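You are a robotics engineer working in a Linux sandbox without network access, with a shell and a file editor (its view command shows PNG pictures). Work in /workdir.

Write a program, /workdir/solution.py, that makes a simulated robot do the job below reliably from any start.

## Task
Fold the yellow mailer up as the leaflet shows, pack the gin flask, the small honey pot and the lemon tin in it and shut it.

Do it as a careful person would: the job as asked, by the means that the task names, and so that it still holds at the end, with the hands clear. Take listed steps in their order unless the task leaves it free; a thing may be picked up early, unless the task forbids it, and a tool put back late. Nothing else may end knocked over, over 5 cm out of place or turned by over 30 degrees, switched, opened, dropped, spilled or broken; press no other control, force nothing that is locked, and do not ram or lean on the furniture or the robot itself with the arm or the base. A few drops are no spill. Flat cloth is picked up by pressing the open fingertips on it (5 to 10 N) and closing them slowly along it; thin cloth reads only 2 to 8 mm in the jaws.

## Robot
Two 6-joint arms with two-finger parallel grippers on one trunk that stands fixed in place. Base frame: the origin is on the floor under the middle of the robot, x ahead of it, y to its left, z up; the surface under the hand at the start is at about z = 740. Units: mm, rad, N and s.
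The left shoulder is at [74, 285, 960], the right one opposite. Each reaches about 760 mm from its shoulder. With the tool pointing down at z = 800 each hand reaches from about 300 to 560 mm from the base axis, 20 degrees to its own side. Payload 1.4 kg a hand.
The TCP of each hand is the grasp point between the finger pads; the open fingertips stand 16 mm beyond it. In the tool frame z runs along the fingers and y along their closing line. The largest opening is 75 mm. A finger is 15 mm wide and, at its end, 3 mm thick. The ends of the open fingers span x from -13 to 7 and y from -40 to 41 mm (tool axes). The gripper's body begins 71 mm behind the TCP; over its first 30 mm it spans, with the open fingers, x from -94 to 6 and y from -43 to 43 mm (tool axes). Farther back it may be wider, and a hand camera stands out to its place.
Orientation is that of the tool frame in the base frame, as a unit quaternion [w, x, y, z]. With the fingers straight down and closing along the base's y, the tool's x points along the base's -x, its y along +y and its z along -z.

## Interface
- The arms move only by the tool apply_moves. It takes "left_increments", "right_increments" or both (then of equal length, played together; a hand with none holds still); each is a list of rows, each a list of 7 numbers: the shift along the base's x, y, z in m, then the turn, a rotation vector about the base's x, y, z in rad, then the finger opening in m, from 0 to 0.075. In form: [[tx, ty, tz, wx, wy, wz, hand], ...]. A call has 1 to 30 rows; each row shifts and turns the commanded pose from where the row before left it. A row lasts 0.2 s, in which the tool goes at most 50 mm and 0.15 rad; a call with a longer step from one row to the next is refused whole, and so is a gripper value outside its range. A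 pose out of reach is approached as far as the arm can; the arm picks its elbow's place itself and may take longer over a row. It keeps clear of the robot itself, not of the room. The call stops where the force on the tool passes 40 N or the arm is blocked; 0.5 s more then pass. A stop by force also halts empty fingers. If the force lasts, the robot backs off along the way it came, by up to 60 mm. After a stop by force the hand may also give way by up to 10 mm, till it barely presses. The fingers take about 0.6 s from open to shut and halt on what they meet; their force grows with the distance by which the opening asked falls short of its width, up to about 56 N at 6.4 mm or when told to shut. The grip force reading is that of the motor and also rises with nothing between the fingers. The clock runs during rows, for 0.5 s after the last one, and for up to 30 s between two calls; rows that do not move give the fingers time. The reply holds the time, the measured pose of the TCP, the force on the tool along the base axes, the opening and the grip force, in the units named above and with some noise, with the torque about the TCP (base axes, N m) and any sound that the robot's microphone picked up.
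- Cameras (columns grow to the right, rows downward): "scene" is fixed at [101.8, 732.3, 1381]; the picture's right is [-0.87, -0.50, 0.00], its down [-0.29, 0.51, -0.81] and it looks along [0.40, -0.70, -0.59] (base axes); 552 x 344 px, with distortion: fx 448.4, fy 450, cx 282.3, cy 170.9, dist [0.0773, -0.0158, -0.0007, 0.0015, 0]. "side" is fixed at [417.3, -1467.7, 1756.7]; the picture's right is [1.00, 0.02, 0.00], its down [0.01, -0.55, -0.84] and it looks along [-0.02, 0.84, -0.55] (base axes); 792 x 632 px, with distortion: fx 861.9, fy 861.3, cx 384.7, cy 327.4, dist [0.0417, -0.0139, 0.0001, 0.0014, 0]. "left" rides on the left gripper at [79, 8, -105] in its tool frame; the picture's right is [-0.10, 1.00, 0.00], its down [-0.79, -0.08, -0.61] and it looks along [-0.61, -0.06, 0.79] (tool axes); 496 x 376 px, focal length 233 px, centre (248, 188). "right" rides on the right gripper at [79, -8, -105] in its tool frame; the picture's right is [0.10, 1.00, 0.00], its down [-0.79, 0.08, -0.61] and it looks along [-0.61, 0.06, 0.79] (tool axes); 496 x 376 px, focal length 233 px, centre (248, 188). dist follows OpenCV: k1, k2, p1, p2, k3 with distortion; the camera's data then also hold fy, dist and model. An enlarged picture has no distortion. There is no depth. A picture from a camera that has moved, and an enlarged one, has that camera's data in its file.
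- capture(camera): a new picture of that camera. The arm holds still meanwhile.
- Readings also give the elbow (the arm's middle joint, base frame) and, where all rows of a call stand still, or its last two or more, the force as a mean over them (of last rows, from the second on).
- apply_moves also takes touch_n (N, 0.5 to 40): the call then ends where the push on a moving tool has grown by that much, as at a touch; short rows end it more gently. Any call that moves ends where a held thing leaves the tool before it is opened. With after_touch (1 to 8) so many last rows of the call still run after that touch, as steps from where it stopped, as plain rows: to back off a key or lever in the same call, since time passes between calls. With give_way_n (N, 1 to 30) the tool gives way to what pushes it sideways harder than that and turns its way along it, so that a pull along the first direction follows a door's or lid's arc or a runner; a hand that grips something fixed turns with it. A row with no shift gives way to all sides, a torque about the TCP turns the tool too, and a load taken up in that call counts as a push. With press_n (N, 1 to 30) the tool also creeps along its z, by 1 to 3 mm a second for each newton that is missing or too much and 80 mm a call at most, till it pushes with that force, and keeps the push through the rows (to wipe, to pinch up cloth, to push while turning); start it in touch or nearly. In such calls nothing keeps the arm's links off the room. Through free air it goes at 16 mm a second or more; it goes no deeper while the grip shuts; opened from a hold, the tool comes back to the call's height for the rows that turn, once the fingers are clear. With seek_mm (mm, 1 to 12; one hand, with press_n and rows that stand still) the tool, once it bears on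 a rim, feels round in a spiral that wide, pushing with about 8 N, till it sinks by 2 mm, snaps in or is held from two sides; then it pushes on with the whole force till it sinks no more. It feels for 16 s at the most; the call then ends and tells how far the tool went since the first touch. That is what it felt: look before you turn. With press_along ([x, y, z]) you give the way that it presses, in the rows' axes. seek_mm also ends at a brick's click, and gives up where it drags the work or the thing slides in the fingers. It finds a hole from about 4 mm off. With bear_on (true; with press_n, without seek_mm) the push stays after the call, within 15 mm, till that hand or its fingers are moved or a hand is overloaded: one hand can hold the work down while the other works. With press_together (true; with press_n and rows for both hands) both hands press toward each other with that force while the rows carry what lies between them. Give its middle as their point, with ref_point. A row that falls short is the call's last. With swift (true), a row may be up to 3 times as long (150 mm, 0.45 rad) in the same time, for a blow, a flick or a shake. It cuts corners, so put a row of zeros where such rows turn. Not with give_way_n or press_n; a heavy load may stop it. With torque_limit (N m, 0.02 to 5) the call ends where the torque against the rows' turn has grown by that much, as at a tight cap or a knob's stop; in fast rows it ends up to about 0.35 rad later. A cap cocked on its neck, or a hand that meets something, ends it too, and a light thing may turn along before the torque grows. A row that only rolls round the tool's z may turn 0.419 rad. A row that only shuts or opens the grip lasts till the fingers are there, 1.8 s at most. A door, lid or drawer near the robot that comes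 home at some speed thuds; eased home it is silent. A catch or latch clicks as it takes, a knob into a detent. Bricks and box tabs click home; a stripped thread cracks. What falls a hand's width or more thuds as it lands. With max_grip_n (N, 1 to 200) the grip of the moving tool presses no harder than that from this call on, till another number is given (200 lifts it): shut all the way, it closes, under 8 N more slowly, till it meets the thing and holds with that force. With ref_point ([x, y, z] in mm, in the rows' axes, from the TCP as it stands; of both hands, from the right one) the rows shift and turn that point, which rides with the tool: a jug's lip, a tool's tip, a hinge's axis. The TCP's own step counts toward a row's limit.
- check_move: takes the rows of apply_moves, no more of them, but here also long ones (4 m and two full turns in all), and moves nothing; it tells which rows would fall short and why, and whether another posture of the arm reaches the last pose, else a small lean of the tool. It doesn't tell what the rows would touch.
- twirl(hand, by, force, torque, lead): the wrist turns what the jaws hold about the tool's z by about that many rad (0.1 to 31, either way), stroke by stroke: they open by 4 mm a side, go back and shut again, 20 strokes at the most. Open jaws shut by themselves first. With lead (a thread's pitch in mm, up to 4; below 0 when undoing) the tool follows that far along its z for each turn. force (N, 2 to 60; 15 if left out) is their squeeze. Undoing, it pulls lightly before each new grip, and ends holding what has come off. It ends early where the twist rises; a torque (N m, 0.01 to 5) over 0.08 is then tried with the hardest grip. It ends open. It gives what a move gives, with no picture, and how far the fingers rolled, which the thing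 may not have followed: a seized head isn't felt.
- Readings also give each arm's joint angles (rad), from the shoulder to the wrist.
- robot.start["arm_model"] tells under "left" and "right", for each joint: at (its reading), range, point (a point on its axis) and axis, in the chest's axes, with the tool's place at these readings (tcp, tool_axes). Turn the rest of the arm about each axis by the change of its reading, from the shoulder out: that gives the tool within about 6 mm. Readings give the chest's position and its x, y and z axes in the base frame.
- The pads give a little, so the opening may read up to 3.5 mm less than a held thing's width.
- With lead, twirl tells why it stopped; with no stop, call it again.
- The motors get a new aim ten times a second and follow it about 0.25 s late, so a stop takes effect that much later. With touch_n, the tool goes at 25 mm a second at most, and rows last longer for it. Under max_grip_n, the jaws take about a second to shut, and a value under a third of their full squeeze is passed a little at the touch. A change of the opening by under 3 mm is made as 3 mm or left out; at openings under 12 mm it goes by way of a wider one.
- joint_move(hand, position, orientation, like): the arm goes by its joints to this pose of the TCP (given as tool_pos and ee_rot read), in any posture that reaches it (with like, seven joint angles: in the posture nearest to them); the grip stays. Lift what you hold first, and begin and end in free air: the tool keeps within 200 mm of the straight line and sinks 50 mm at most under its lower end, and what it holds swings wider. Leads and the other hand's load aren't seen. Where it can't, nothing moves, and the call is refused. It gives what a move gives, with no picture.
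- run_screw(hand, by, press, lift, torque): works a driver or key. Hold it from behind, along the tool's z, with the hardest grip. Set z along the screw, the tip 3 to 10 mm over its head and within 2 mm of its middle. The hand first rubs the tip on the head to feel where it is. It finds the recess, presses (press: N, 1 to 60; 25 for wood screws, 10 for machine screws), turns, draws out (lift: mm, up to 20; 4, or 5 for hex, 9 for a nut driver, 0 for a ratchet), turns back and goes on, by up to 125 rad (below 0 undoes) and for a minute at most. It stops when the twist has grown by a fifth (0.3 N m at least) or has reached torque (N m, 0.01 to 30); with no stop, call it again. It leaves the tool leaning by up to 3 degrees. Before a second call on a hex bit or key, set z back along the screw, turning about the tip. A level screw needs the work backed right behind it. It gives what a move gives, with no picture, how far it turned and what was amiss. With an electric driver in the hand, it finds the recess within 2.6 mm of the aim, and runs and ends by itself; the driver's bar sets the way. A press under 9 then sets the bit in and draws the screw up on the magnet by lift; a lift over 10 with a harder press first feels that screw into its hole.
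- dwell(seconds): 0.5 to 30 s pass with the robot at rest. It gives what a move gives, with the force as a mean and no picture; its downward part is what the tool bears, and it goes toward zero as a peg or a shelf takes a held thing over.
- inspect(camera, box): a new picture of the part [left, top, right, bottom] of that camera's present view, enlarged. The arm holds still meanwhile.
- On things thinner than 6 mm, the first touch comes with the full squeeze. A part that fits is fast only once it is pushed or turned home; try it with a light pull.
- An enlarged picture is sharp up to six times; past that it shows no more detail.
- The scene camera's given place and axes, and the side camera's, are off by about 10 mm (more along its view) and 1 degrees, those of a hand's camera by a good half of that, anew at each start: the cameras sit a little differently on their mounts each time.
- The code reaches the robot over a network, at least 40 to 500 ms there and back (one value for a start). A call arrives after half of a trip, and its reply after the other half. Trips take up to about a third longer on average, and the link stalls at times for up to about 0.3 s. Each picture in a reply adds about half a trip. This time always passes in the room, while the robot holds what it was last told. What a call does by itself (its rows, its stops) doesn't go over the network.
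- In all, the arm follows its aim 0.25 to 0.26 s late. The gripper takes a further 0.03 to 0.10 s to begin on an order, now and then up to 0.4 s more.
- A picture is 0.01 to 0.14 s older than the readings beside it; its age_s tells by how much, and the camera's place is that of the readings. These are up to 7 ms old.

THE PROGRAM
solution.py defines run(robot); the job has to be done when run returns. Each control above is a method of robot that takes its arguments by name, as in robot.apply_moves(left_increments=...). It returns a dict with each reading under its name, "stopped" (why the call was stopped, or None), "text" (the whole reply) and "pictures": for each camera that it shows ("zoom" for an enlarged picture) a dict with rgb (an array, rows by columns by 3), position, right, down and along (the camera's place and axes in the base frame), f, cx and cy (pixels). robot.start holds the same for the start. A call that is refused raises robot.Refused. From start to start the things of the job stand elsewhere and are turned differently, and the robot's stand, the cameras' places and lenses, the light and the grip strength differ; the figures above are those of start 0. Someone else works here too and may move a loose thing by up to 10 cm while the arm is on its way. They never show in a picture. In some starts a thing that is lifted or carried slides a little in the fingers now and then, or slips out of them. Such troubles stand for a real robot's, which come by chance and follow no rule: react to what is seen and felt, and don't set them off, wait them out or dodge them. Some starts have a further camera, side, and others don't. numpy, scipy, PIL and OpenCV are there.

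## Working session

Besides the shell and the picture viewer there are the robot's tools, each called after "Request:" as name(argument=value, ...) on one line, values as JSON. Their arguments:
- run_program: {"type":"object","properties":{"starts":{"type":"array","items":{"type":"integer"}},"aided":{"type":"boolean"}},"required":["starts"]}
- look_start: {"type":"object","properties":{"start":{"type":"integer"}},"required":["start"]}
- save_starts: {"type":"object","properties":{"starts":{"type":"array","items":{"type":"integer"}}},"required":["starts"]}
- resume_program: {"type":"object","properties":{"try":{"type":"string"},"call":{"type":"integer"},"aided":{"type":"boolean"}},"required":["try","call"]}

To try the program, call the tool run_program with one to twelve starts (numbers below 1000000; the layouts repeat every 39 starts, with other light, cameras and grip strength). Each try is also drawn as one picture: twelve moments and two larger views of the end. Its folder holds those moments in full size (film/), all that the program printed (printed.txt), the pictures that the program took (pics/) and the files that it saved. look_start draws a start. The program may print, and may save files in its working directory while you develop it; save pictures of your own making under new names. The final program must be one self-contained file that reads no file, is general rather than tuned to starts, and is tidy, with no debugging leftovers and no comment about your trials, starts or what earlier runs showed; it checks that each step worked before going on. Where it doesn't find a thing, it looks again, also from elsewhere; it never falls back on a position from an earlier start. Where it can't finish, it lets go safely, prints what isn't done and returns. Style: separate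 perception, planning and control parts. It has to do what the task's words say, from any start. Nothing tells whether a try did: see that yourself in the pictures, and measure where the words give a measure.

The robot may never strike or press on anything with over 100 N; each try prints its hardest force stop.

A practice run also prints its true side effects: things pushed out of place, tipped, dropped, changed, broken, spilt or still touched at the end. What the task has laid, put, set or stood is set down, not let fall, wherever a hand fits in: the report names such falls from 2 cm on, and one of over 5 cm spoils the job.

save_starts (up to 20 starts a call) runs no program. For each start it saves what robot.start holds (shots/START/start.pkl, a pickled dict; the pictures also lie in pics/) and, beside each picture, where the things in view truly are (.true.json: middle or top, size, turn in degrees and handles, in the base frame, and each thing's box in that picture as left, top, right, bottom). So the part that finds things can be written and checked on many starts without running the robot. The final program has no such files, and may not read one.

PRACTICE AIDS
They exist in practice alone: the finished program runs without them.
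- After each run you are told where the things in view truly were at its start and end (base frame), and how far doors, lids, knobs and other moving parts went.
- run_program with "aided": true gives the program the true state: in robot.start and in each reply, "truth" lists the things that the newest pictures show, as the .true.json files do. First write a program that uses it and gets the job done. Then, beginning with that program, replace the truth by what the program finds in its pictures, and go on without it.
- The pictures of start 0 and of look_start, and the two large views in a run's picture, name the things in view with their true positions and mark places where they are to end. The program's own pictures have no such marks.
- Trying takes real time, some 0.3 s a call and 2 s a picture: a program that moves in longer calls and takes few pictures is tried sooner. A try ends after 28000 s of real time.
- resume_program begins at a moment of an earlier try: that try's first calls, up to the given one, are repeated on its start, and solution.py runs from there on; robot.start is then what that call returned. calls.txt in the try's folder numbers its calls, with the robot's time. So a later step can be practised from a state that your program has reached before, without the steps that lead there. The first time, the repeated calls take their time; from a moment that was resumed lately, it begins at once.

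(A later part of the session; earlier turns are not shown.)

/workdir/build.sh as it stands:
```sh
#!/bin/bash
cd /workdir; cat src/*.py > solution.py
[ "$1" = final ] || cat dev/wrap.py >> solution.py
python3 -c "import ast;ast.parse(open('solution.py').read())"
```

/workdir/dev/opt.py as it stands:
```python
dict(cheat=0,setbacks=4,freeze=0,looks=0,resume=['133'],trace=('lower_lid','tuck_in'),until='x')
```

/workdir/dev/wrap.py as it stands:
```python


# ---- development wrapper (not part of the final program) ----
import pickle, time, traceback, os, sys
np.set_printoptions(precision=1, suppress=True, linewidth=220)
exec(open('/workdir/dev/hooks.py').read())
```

Request:
run_program(starts=[118,119,121,125])

```text
start 118: the program ran to its end; ended at 1550 s after 642 calls; force stops 0; side effects: none; picture: runs/137_start118/film.png
truly, at the start (base frame, mm): yellow mailer middle [367.0, -8.0, 741.0], turned -72.0 degrees; gin flask middle [357.0, 418.0, 751.0], turned -175.0 degrees; yellow mailer inside top [371.0, -7.0, 743.0], turned -72.0 degrees; small honey pot middle [506.0, -270.0, 756.0], turned 35.0 degrees; lemon tin middle [581.0, -136.0, 749.0], turned -76.0 degrees; yellow mailer left inner wall middle [310.0, 169.0, 741.0], turned to 0.0 degrees (shut 90.0, open 0.0); yellow mailer left wall top middle [319.0, 139.0, 741.0], turned to 0.0 degrees (shut 90.0, open 0.0); yellow mailer left outer wall middle [329.0, 108.0, 741.0], turned to -0.0 degrees (shut 90.0, open 0.0); yellow mailer left back ear middle [410.0, 125.0, 741.0], turned to 0.0 degrees (shut 90.0, open 0.0); yellow mailer left front ear middle [255.0, 74.0, 741.0], turned to -0.0 degrees (shut 90.0, open 0.0); yellow mailer left lid wing middle [492.0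, 141.0, 741.0], turned to 0.0 degrees (shut 90.0, open 0.0); yellow mailer right front ear middle [325.0, -142.0, 741.0], turned to -0.0 degrees (shut 90.0, open 0.0); yellow mailer back wall middle [447.0, 17.0, 741.0], turned to -0.0 degrees (shut 90.0, open 0.0); yellow mailer right outer wall middle [405.0, -125.0, 741.0], turned to -0.0 degrees (shut 90.0, open 0.0); yellow mailer front wall middle [289.0, -34.0, 741.0], turned to 0.0 degrees (shut 90.0, open 0.0); yellow mailer right wall top middle [415.0, -156.0, 741.0], turned to 0.0 degrees (shut 90.0, open 0.0)
truly, at the end (base frame, mm): yellow mailer middle [402.0, -1.0, 741.0], turned -88.0 degrees; gin flask middle [426.0, -18.0, 754.0], turned 1.0 degrees; yellow mailer inside top [406.0, -1.0, 743.0], turned -88.0 degrees; small honey pot middle [376.0, -39.0, 759.0], turned 20.0 degrees; lemon tin middle [380.0, 43.0, 752.0], turned -90.0 degrees; yellow mailer left wall top middle [399.0, 89.0, 800.0], turned to 81.1 degrees (shut 90.0, open 0.0); yellow mailer right wall top middle [405.0, -91.0, 800.0], turned to 82.1 degrees (shut 90.0, open 0.0); yellow mailer left front ear middle [368.0, 88.0, 769.0], turned to 89.5 degrees (shut 90.0, open 0.0); yellow mailer right front ear middle [375.0, -92.0, 769.0], turned to 89.5 degrees (shut 90.0, open 0.0); yellow mailer left lid wing middle [400.0, 80.0, 776.0], turned to 92.2 degrees (shut 90.0, open 0.0); yellow mailer left outer wall middle [399.0, 93.0, 771.0], turned to 89.6 degrees (shut 90.0, open 0.0); yellow mailer left inner wall middle [399.0, 86.0, 772.0], turned to 98.1 degrees (shut 90.0, open 0.0); yellow mailer right lid wing middle [406.0, -82.0, 776.0], turned to 91.6 degrees (shut 90.0, open 0.0); yellow mailer right outer wall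 middle [406.0, -94.0, 771.0], turned to 89.6 degrees (shut 90.0, open 0.0); yellow mailer right inner wall middle [405.0, -87.0, 772.0], turned to 97.2 degrees (shut 90.0, open 0.0); yellow mailer left back ear middle [428.0, 90.0, 769.0], turned to 89.5 degrees (shut 90.0, open 0.0)
truly, parts that move: yellow mailer left inner wall turns from 90 (shut) to 0 (open) degrees: 0 at the start, 0 to 107.1 on the way, 98.1 at the end; yellow mailer left wall top turns from 90 (shut) to 0 (open) degrees: 0 at the start, 0 to 98.8 on the way, 81.1 at the end; yellow mailer left outer wall turns from 90 (shut) to 0 (open) degrees: -0 at the start, -0.1 to 90.5 on the way, 89.6 at the end; yellow mailer left back ear turns from 90 (shut) to 0 (open) degrees: 0 at the start, 0 to 172 on the way, 89.5 at the end; yellow mailer left front ear turns from 90 (shut) to 0 (open) degrees: -0 at the start, -0.1 to 172 on the way, 89.5 at the end; yellow mailer left lid wing turns from 90 (shut) to 0 (open) degrees: 0 at the start, 0 to 172 on the way, 92.2 at the end; yellow mailer right front ear turns from 90 (shut) to 0 (open) degrees: -0 at the start, -0.1 to 172 on the way, 89.5 at the end; yellow mailer back wall turns from 90 (shut) to 0 (open) degrees: -0 at the start, -0 to 91.3 on the way, 91.3 at the end
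The mailer is folded, packed and shut.

start 119: the program ran to its end; ended at 1531 s after 691 calls; force stops 0; side effects: none; picture: runs/137_start119/film.png
truly, at the start (base frame, mm): yellow mailer middle [287.0, -20.0, 741.0], turned -83.0 degrees; gin flask middle [414.0, 304.0, 751.0], turned -98.0 degrees; yellow mailer inside top [291.0, -19.0, 743.0], turned -83.0 degrees; small honey pot middle [298.0, -332.0, 756.0], turned 17.0 degrees; lemon tin middle [546.0, -157.0, 749.0], turned -135.0 degrees; yellow mailer right inner wall middle [309.0, -205.0, 741.0], turned to 0.0 degrees (shut 90.0, open 0.0); yellow mailer right wall top middle [305.0, -174.0, 741.0], turned to 0.0 degrees (shut 90.0, open 0.0); yellow mailer right outer wall middle [301.0, -142.0, 741.0], turned to -0.0 degrees (shut 90.0, open 0.0); yellow mailer right back ear middle [381.0, -123.0, 741.0], turned to 0.0 degrees (shut 90.0, open 0.0); yellow mailer right front ear middle [219.0, -142.0, 741.0], turned to -0.0 degrees (shut 90.0, open 0.0); yellow mailer left outer wall middle [272.0, 102.0, 741.0], turned to -0.0 degrees (shut 90.0, open 0.0); yellow mailer left front ear middle [192.0, 83.0, 741.0], turned to -0.0 degrees (shut 90.0, open 0.0); yellow mailer left wall top middle [268.0, 134.0, 741.0], turned to 0.0 degrees (shut 90.0, open 0.0); yellow mailer right lid wing middle [463.0, -103.0, 741.0], turned to 0.0 degrees (shut 90.0, open 0.0); yellow mailer left back ear middle [354.0, 103.0, 741.0], turned to 0.0 degrees (shut 90.0, open 0.0); yellow mailer front wall middle [205.0, -30.0, 741.0], turned to -0.0 degrees (shut 90.0, open 0.0)
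truly, at the end (base frame, mm): yellow mailer middle [409.0, 2.0, 741.0], turned -93.0 degrees; gin flask middle [414.0, 304.0, 751.0], turned -98.0 degrees; yellow mailer inside top [413.0, 2.0, 743.0], turned -93.0 degrees; lemon tin middle [391.0, -381.0, 749.0], turned -135.0 degrees; yellow mailer right lid wing middle [461.0, -104.0, 853.0], turned to 0.0 degrees (shut 90.0, open 0.0); yellow mailer left lid wing middle [472.0, 102.0, 853.0], turned to 0.1 degrees (shut 90.0, open 0.0); yellow mailer right inner wall middle [402.0, -142.0, 790.0], turned to 60.1 degrees (shut 90.0, open 0.0); yellow mailer left wall top middle [414.0, 92.0, 800.0], turned to 82.0 degrees (shut 90.0, open 0.0); yellow mailer tuck flap middle [469.0, -1.0, 930.0], turned to -0.0 degrees (shut 90.0, open 0.0); yellow mailer left front ear middle [383.0, 94.0, 770.0], turned to 89.5 degrees (shut 90.0, open 0.0); yellow mailer right front ear middle [373.0, -87.0, 770.0], turned to 88.2 degrees (shut 90.0, open 0.0); yellow mailer right wall top middle [401.0, -149.0, 761.0], turned to 31.5 degrees (shut 90.0, open 0.0); yellow mailer left outer wall middle [414.0, 95.0, 771.0], turned to 89.5 degrees (shut 90.0, open 0.0); yellow mailer left inner wall middle [414.0, 88.0, 772.0], turned to 97.2 degrees (shut 90.0, open 0.0); yellow mailer right outer wall middle [403.0, -119.0, 750.0], turned to 16.9 degrees (shut 90.0, open 0.0); yellow mailer right back ear middle [435.0, -90.0, 770.0], turned to 87.8 degrees (shut 90.0, open 0.0)
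truly, parts that move: yellow mailer right inner wall turns from 90 (shut) to 0 (open) degrees: 0 at the start, 0 to 120.2 on the way, 60.1 at the end; yellow mailer right wall top turns from 90 (shut) to 0 (open) degrees: 0 at the start, 0 to 70.6 on the way, 31.5 at the end; yellow mailer right outer wall turns from 90 (shut) to 0 (open) degrees: -0 at the start, -0.1 to 90.5 on the way, 16.9 at the end; yellow mailer right back ear turns from 90 (shut) to 0 (open) degrees: 0 at the start, 0 to 172 on the way, 87.8 at the end; yellow mailer right front ear turns from 90 (shut) to 0 (open) degrees: -0 at the start, -0 to 172 on the way, 88.2 at the end; yellow mailer left outer wall turns from 90 (shut) to 0 (open) degrees: -0 at the start, -0 to 90.5 on the way, 89.5 at the end; yellow mailer left front ear turns from 90 (shut) to 0 (open) degrees: -0 at the start, -0 to 172 on the way, 89.5 at the end; yellow mailer left wall top turns from 90 (shut) to 0 (open) degrees: 0 at the start, 0 to 98.5 on the way, 82 at the end
Setback while trying to lock the first side: the tabs did not click.
Setback while trying to lock the first side: the tabs did not click.
Setback while trying to lock the second side: the right hand has no room.
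Setback while trying to lock the second side: the right hand has no room.
Setback while trying to lock the second side: the right hand has no room.
Setback while trying to lock the second side: the right hand has no room.
Setback while trying to lock the second side: no way was found to lock the second side.
Setback while trying to lock the second side: no way was found to lock the second side.
Setback while trying to lock the second side: no way was found to lock the second side.
Setback while trying to lock the second side: no way was found to lock the second side.
Not done: folding the mailer up, packing the flask, packing the pot, packing the tin, shutting the lid.

start 121: the program ran to its end; ended at 1664 s after 749 calls; force stops 0; side effects: none; picture: runs/137_start121/film.png
truly, at the start (base frame, mm): yellow mailer middle [461.0, -142.0, 741.0], turned -77.0 degrees; gin flask middle [354.0, 108.0, 751.0], turned -19.0 degrees; yellow mailer inside top [465.0, -141.0, 743.0], turned -77.0 degrees; small honey pot middle [589.0, -407.0, 756.0], turned 69.0 degrees; lemon tin middle [344.0, -404.0, 749.0], turned -134.0 degrees; yellow mailer left front ear middle [355.0, -50.0, 741.0], turned to -0.0 degrees (shut 90.0, open 0.0); yellow mailer left inner wall middle [418.0, 40.0, 741.0], turned to 0.0 degrees (shut 90.0, open 0.0); yellow mailer left wall top middle [425.0, 9.0, 741.0], turned to 0.0 degrees (shut 90.0, open 0.0); yellow mailer left outer wall middle [432.0, -22.0, 741.0], turned to -0.0 degrees (shut 90.0, open 0.0); yellow mailer front wall middle [380.0, -161.0, 741.0], turned to 0.0 degrees (shut 90.0, open 0.0); yellow mailer right front ear middle [407.0, -271.0, 741.0], turned to -0.0 degrees (shut 90.0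, open 0.0); yellow mailer left back ear middle [514.0, -12.0, 741.0], turned to 0.0 degrees (shut 90.0, open 0.0); yellow mailer right outer wall middle [489.0, -261.0, 741.0], turned to -0.0 degrees (shut 90.0, open 0.0); yellow mailer right wall top middle [496.0, -292.0, 741.0], turned to 0.0 degrees (shut 90.0, open 0.0); yellow mailer back wall middle [542.0, -122.0, 741.0], turned to -0.0 degrees (shut 90.0, open 0.0); yellow mailer right inner wall middle [504.0, -323.0, 741.0], turned to 0.0 degrees (shut 90.0, open 0.0)
truly, at the end (base frame, mm): yellow mailer middle [406.0, 8.0, 741.0], turned -90.0 degrees; gin flask middle [427.0, 21.0, 754.0], turned 179.0 degrees; yellow mailer inside top [410.0, 8.0, 743.0], turned -90.0 degrees; small honey pot middle [379.0, 46.0, 759.0], turned 52.0 degrees; yellow mailer left wall top middle [406.0, 98.0, 800.0], turned to 81.9 degrees (shut 90.0, open 0.0); yellow mailer right wall top middle [405.0, -82.0, 800.0], turned to 83.4 degrees (shut 90.0, open 0.0); yellow mailer left front ear middle [375.0, 98.0, 769.0], turned to 89.5 degrees (shut 90.0, open 0.0); yellow mailer right front ear middle [374.0, -82.0, 769.0], turned to 89.5 degrees (shut 90.0, open 0.0); yellow mailer left lid wing middle [407.0, 89.0, 776.0], turned to 91.9 degrees (shut 90.0, open 0.0); yellow mailer left outer wall middle [406.0, 102.0, 771.0], turned to 89.6 degrees (shut 90.0, open 0.0); yellow mailer right lid wing middle [406.0, -73.0, 776.0], turned to 91.6 degrees (shut 90.0, open 0.0); yellow mailer right outer wall middle [405.0, -85.0, 771.0], turned to 89.6 degrees (shut 90.0, open 0.0); yellow mailer left inner wall middle [406.0, 95.0, 772.0], turned to 97.3 degrees (shut 90.0, open 0.0); yellow mailer right inner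 wall middle [405.0, -78.0, 772.0], turned to 95.9 degrees (shut 90.0, open 0.0); yellow mailer left back ear middle [436.0, 98.0, 769.0], turned to 89.5 degrees (shut 90.0, open 0.0); yellow mailer right back ear middle [435.0, -82.0, 769.0], turned to 89.5 degrees (shut 90.0, open 0.0)
truly, parts that move: yellow mailer left front ear turns from 90 (shut) to 0 (open) degrees: -0 at the start, -0 to 172 on the way, 89.5 at the end; yellow mailer left inner wall turns from 90 (shut) to 0 (open) degrees: 0 at the start, -0.1 to 105.6 on the way, 97.3 at the end; yellow mailer left wall top turns from 90 (shut) to 0 (open) degrees: 0 at the start, -0.1 to 99.7 on the way, 81.9 at the end; yellow mailer left outer wall turns from 90 (shut) to 0 (open) degrees: -0 at the start, -0.1 to 90.5 on the way, 89.6 at the end; yellow mailer front wall turns from 90 (shut) to 0 (open) degrees: 0 at the start, -0.4 to 92.6 on the way, 89.2 at the end; yellow mailer right front ear turns from 90 (shut) to 0 (open) degrees: -0 at the start, -0 to 172 on the way, 89.5 at the end; yellow mailer left back ear turns from 90 (shut) to 0 (open) degrees: 0 at the start, 0 to 172 on the way, 89.5 at the end; yellow mailer right outer wall turns from 90 (shut) to 0 (open) degrees: -0 at the start, -0 to 90.5 on the way, 89.6 at the end
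Setback while trying to lock the first side: the walls did not stand upright.
Setback while trying to lock the first side: the walls did not stand upright.
The mailer is folded, packed and shut.

start 125: the program ran to its end; ended at 1412 s after 602 calls; force stops 0; side effects: none; picture: runs/137_start125/film.png
truly, at the start (base frame, mm): yellow mailer middle [417.0, -54.0, 741.0], turned -100.0 degrees; gin flask middle [462.0, 353.0, 751.0], turned -76.0 degrees; yellow mailer inside top [421.0, -54.0, 743.0], turned -100.0 degrees; small honey pot middle [307.0, -256.0, 756.0], turned -70.0 degrees; lemon tin middle [510.0, -301.0, 749.0], turned 97.0 degrees; yellow mailer left front ear middle [356.0, 72.0, 741.0], turned to -0.0 degrees (shut 90.0, open 0.0); yellow mailer right inner wall middle [386.0, -238.0, 741.0], turned to 0.0 degrees (shut 90.0, open 0.0); yellow mailer right wall top middle [391.0, -206.0, 741.0], turned to 0.0 degrees (shut 90.0, open 0.0); yellow mailer right front ear middle [318.0, -152.0, 741.0], turned to -0.0 degrees (shut 90.0, open 0.0); yellow mailer right outer wall middle [397.0, -174.0, 741.0], turned to -0.0 degrees (shut 90.0, open 0.0); yellow mailer left outer wall middle [438.0, 67.0, 741.0], turned to -0.0 degrees (shut 90.0, open 0.0); yellow mailer left wall top middle [443.0, 99.0, 741.0], turned to 0.0 degrees (shut 90.0, open 0.0); yellow mailer left inner wall middle [449.0, 130.0, 741.0], turned to 0.0 degrees (shut 90.0, open 0.0); yellow mailer front wall middle [336.0, -40.0, 741.0], turned to 0.0 degrees (shut 90.0, open 0.0); yellow mailer right back ear middle [479.0, -179.0, 741.0], turned to 0.0 degrees (shut 90.0, open 0.0); yellow mailer left back ear middle [517.0, 45.0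, 741.0], turned to 0.0 degrees (shut 90.0, open 0.0)
truly, at the end (base frame, mm): yellow mailer middle [407.0, -2.0, 741.0], turned -92.0 degrees; gin flask middle [431.0, 14.0, 754.0], turned 177.0 degrees; yellow mailer inside top [411.0, -2.0, 743.0], turned -92.0 degrees; small honey pot middle [382.0, 35.0, 759.0], turned -87.0 degrees; lemon tin middle [383.0, -44.0, 752.0], turned 79.0 degrees; yellow mailer left wall top middle [411.0, 88.0, 800.0], turned to 81.3 degrees (shut 90.0, open 0.0); yellow mailer right wall top middle [404.0, -92.0, 800.0], turned to 81.9 degrees (shut 90.0, open 0.0); yellow mailer left front ear middle [380.0, 89.0, 769.0], turned to 89.5 degrees (shut 90.0, open 0.0); yellow mailer right front ear middle [373.0, -91.0, 769.0], turned to 89.5 degrees (shut 90.0, open 0.0); yellow mailer left lid wing middle [411.0, 79.0, 776.0], turned to 93.0 degrees (shut 90.0, open 0.0); yellow mailer left outer wall middle [411.0, 92.0, 771.0], turned to 89.6 degrees (shut 90.0, open 0.0); yellow mailer left inner wall middle [410.0, 84.0, 772.0], turned to 97.9 degrees (shut 90.0, open 0.0); yellow mailer right lid wing middle [404.0, -83.0, 776.0], turned to 92.2 degrees (shut 90.0, open 0.0); yellow mailer right outer wall middle [403.0, -95.0, 771.0], turned to 89.6 degrees (shut 90.0, open 0.0); yellow mailer right inner wall middle [404.0, -88.0, 772.0], turned to 97.3 degrees (shut 90.0, open 0.0); yellow mailer left back ear middle [440.0, 87.0, 769.0], turned to 89.5 degrees (shut 90.0, open 0.0)
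truly, parts that move: yellow mailer left front ear turns from 90 (shut) to 0 (open) degrees: -0 at the start, -0 to 172 on the way, 89.5 at the end; yellow mailer right inner wall turns from 90 (shut) to 0 (open) degrees: 0 at the start, 0 to 103.7 on the way, 97.3 at the end; yellow mailer right wall top turns from 90 (shut) to 0 (open) degrees: 0 at the start, 0 to 99.5 on the way, 81.9 at the end; yellow mailer right front ear turns from 90 (shut) to 0 (open) degrees: -0 at the start, -0 to 172 on the way, 89.5 at the end; yellow mailer right outer wall turns from 90 (shut) to 0 (open) degrees: -0 at the start, -0.1 to 90.5 on the way, 89.6 at the end; yellow mailer left outer wall turns from 90 (shut) to 0 (open) degrees: -0 at the start, -0 to 90.5 on the way, 89.6 at the end; yellow mailer left wall top turns from 90 (shut) to 0 (open) degrees: 0 at the start, 0 to 99.1 on the way, 81.3 at the end; yellow mailer left inner wall turns from 90 (shut) to 0 (open) degrees: 0 at the start, 0 to 108.4 on the way, 97.9 at the end
The mailer is folded, packed and shut.
```

```bash
cd /workdir && cp solution.py fallback_137.py; ls runs/137_start119 runs/137_start119/pics | head -20; sed -n 290,400p runs/137_start119/calls.txt | cut -c1-110 | awk 'NR%1==0' | grep -v "capture" | head -5; ls runs/137_start119/pics | wc -l
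```

```text
runs/137_start119:
calls.txt
film
film.png
pics
printed.txt
solution.py

runs/137_start119/pics:
000_left.json
000_left.png
000_right.json
000_right.png
000_scene.json
000_scene.png
000_side.json
000_side.png
002_left.json
002_left.png
005_left.json
290 765.4 s apply_moves
291 767.1 s apply_moves
292 770.2 s apply_moves
293 772.7 s apply_moves
294 773.8 s apply_moves
248
```

View /workdir/runs/137_start119/film.png

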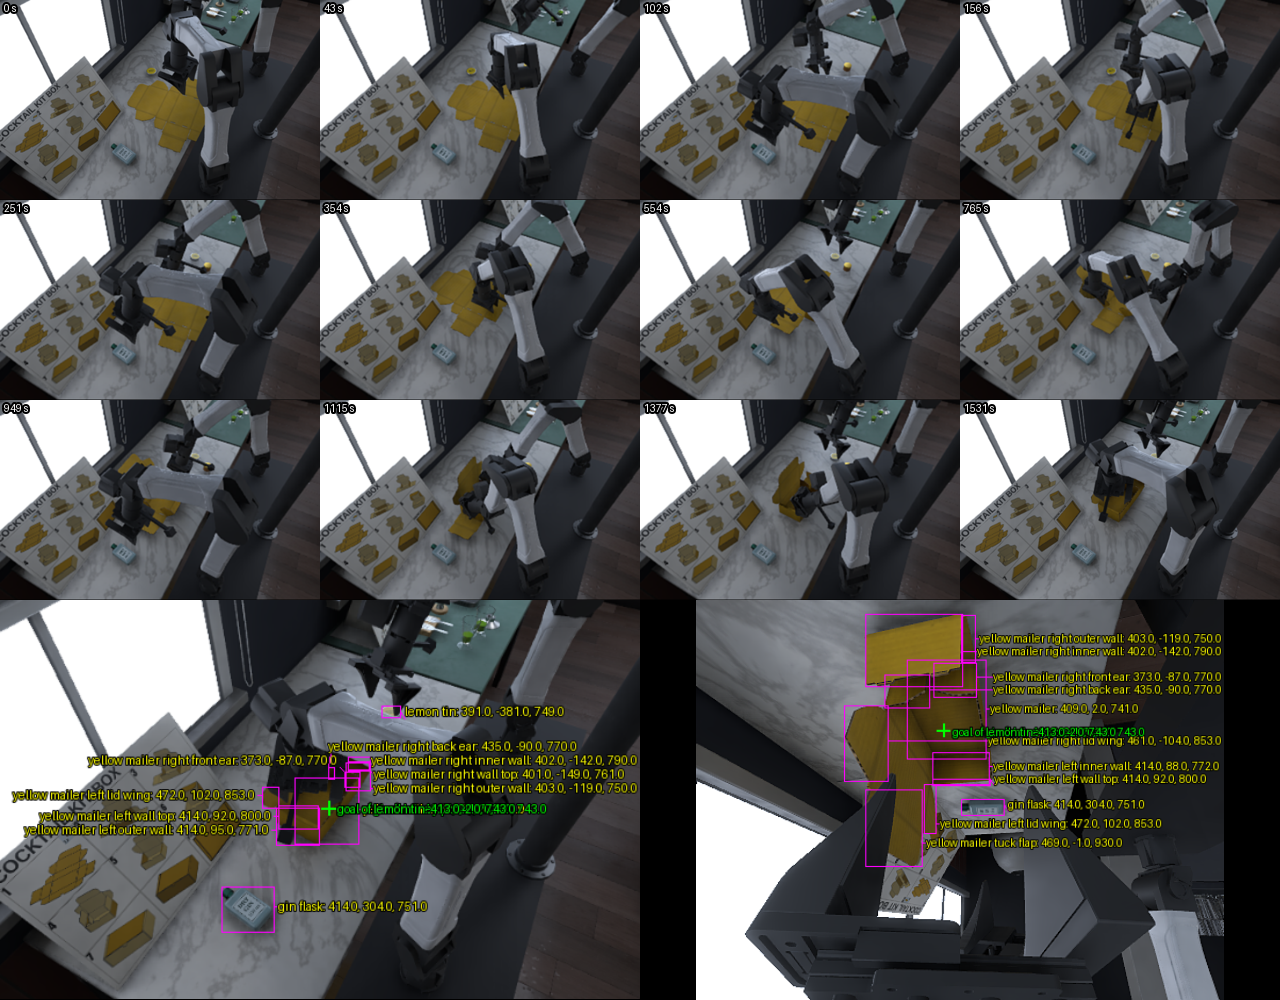

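```bash
cd /workdir && echo "dict(cheat=0,setbacks=4,freeze=0,looks=1,resume=['138'],trace=('stand_walls','crease_side','roll_side','squeeze_side','lower_lid','tuck_in'),until='x')" > dev/opt.py && ./build.sh && cat dev/sw.py
```

```text
import pickle,glob,sys,numpy as np
for run in sys.argv[1:]:
  for d in sorted(glob.glob(f'/workdir/runs/{run}_start*')):
    try: V=pickle.load(open(d+'/data.pkl','rb'))['views']
    except Exception: continue
    for i,v in enumerate(V):
        if v['who'].startswith('stand_walls') and v['T'] and i+1<len(V) and not V[i+1]['who'].startswith('stand_walls'):
            o=[]
            for w in V[i:i+3]:
                T=w['T'][3]; o.append(f"{w['who'][:6]} f{T['front']:.1f} b{T['back']:.1f} est{w['M'][3]['back']:.1f} t{max(T['topR'],T['topL']):.0f}")
            print(d.split('/')[-1],*o,sep=' | '); break
```

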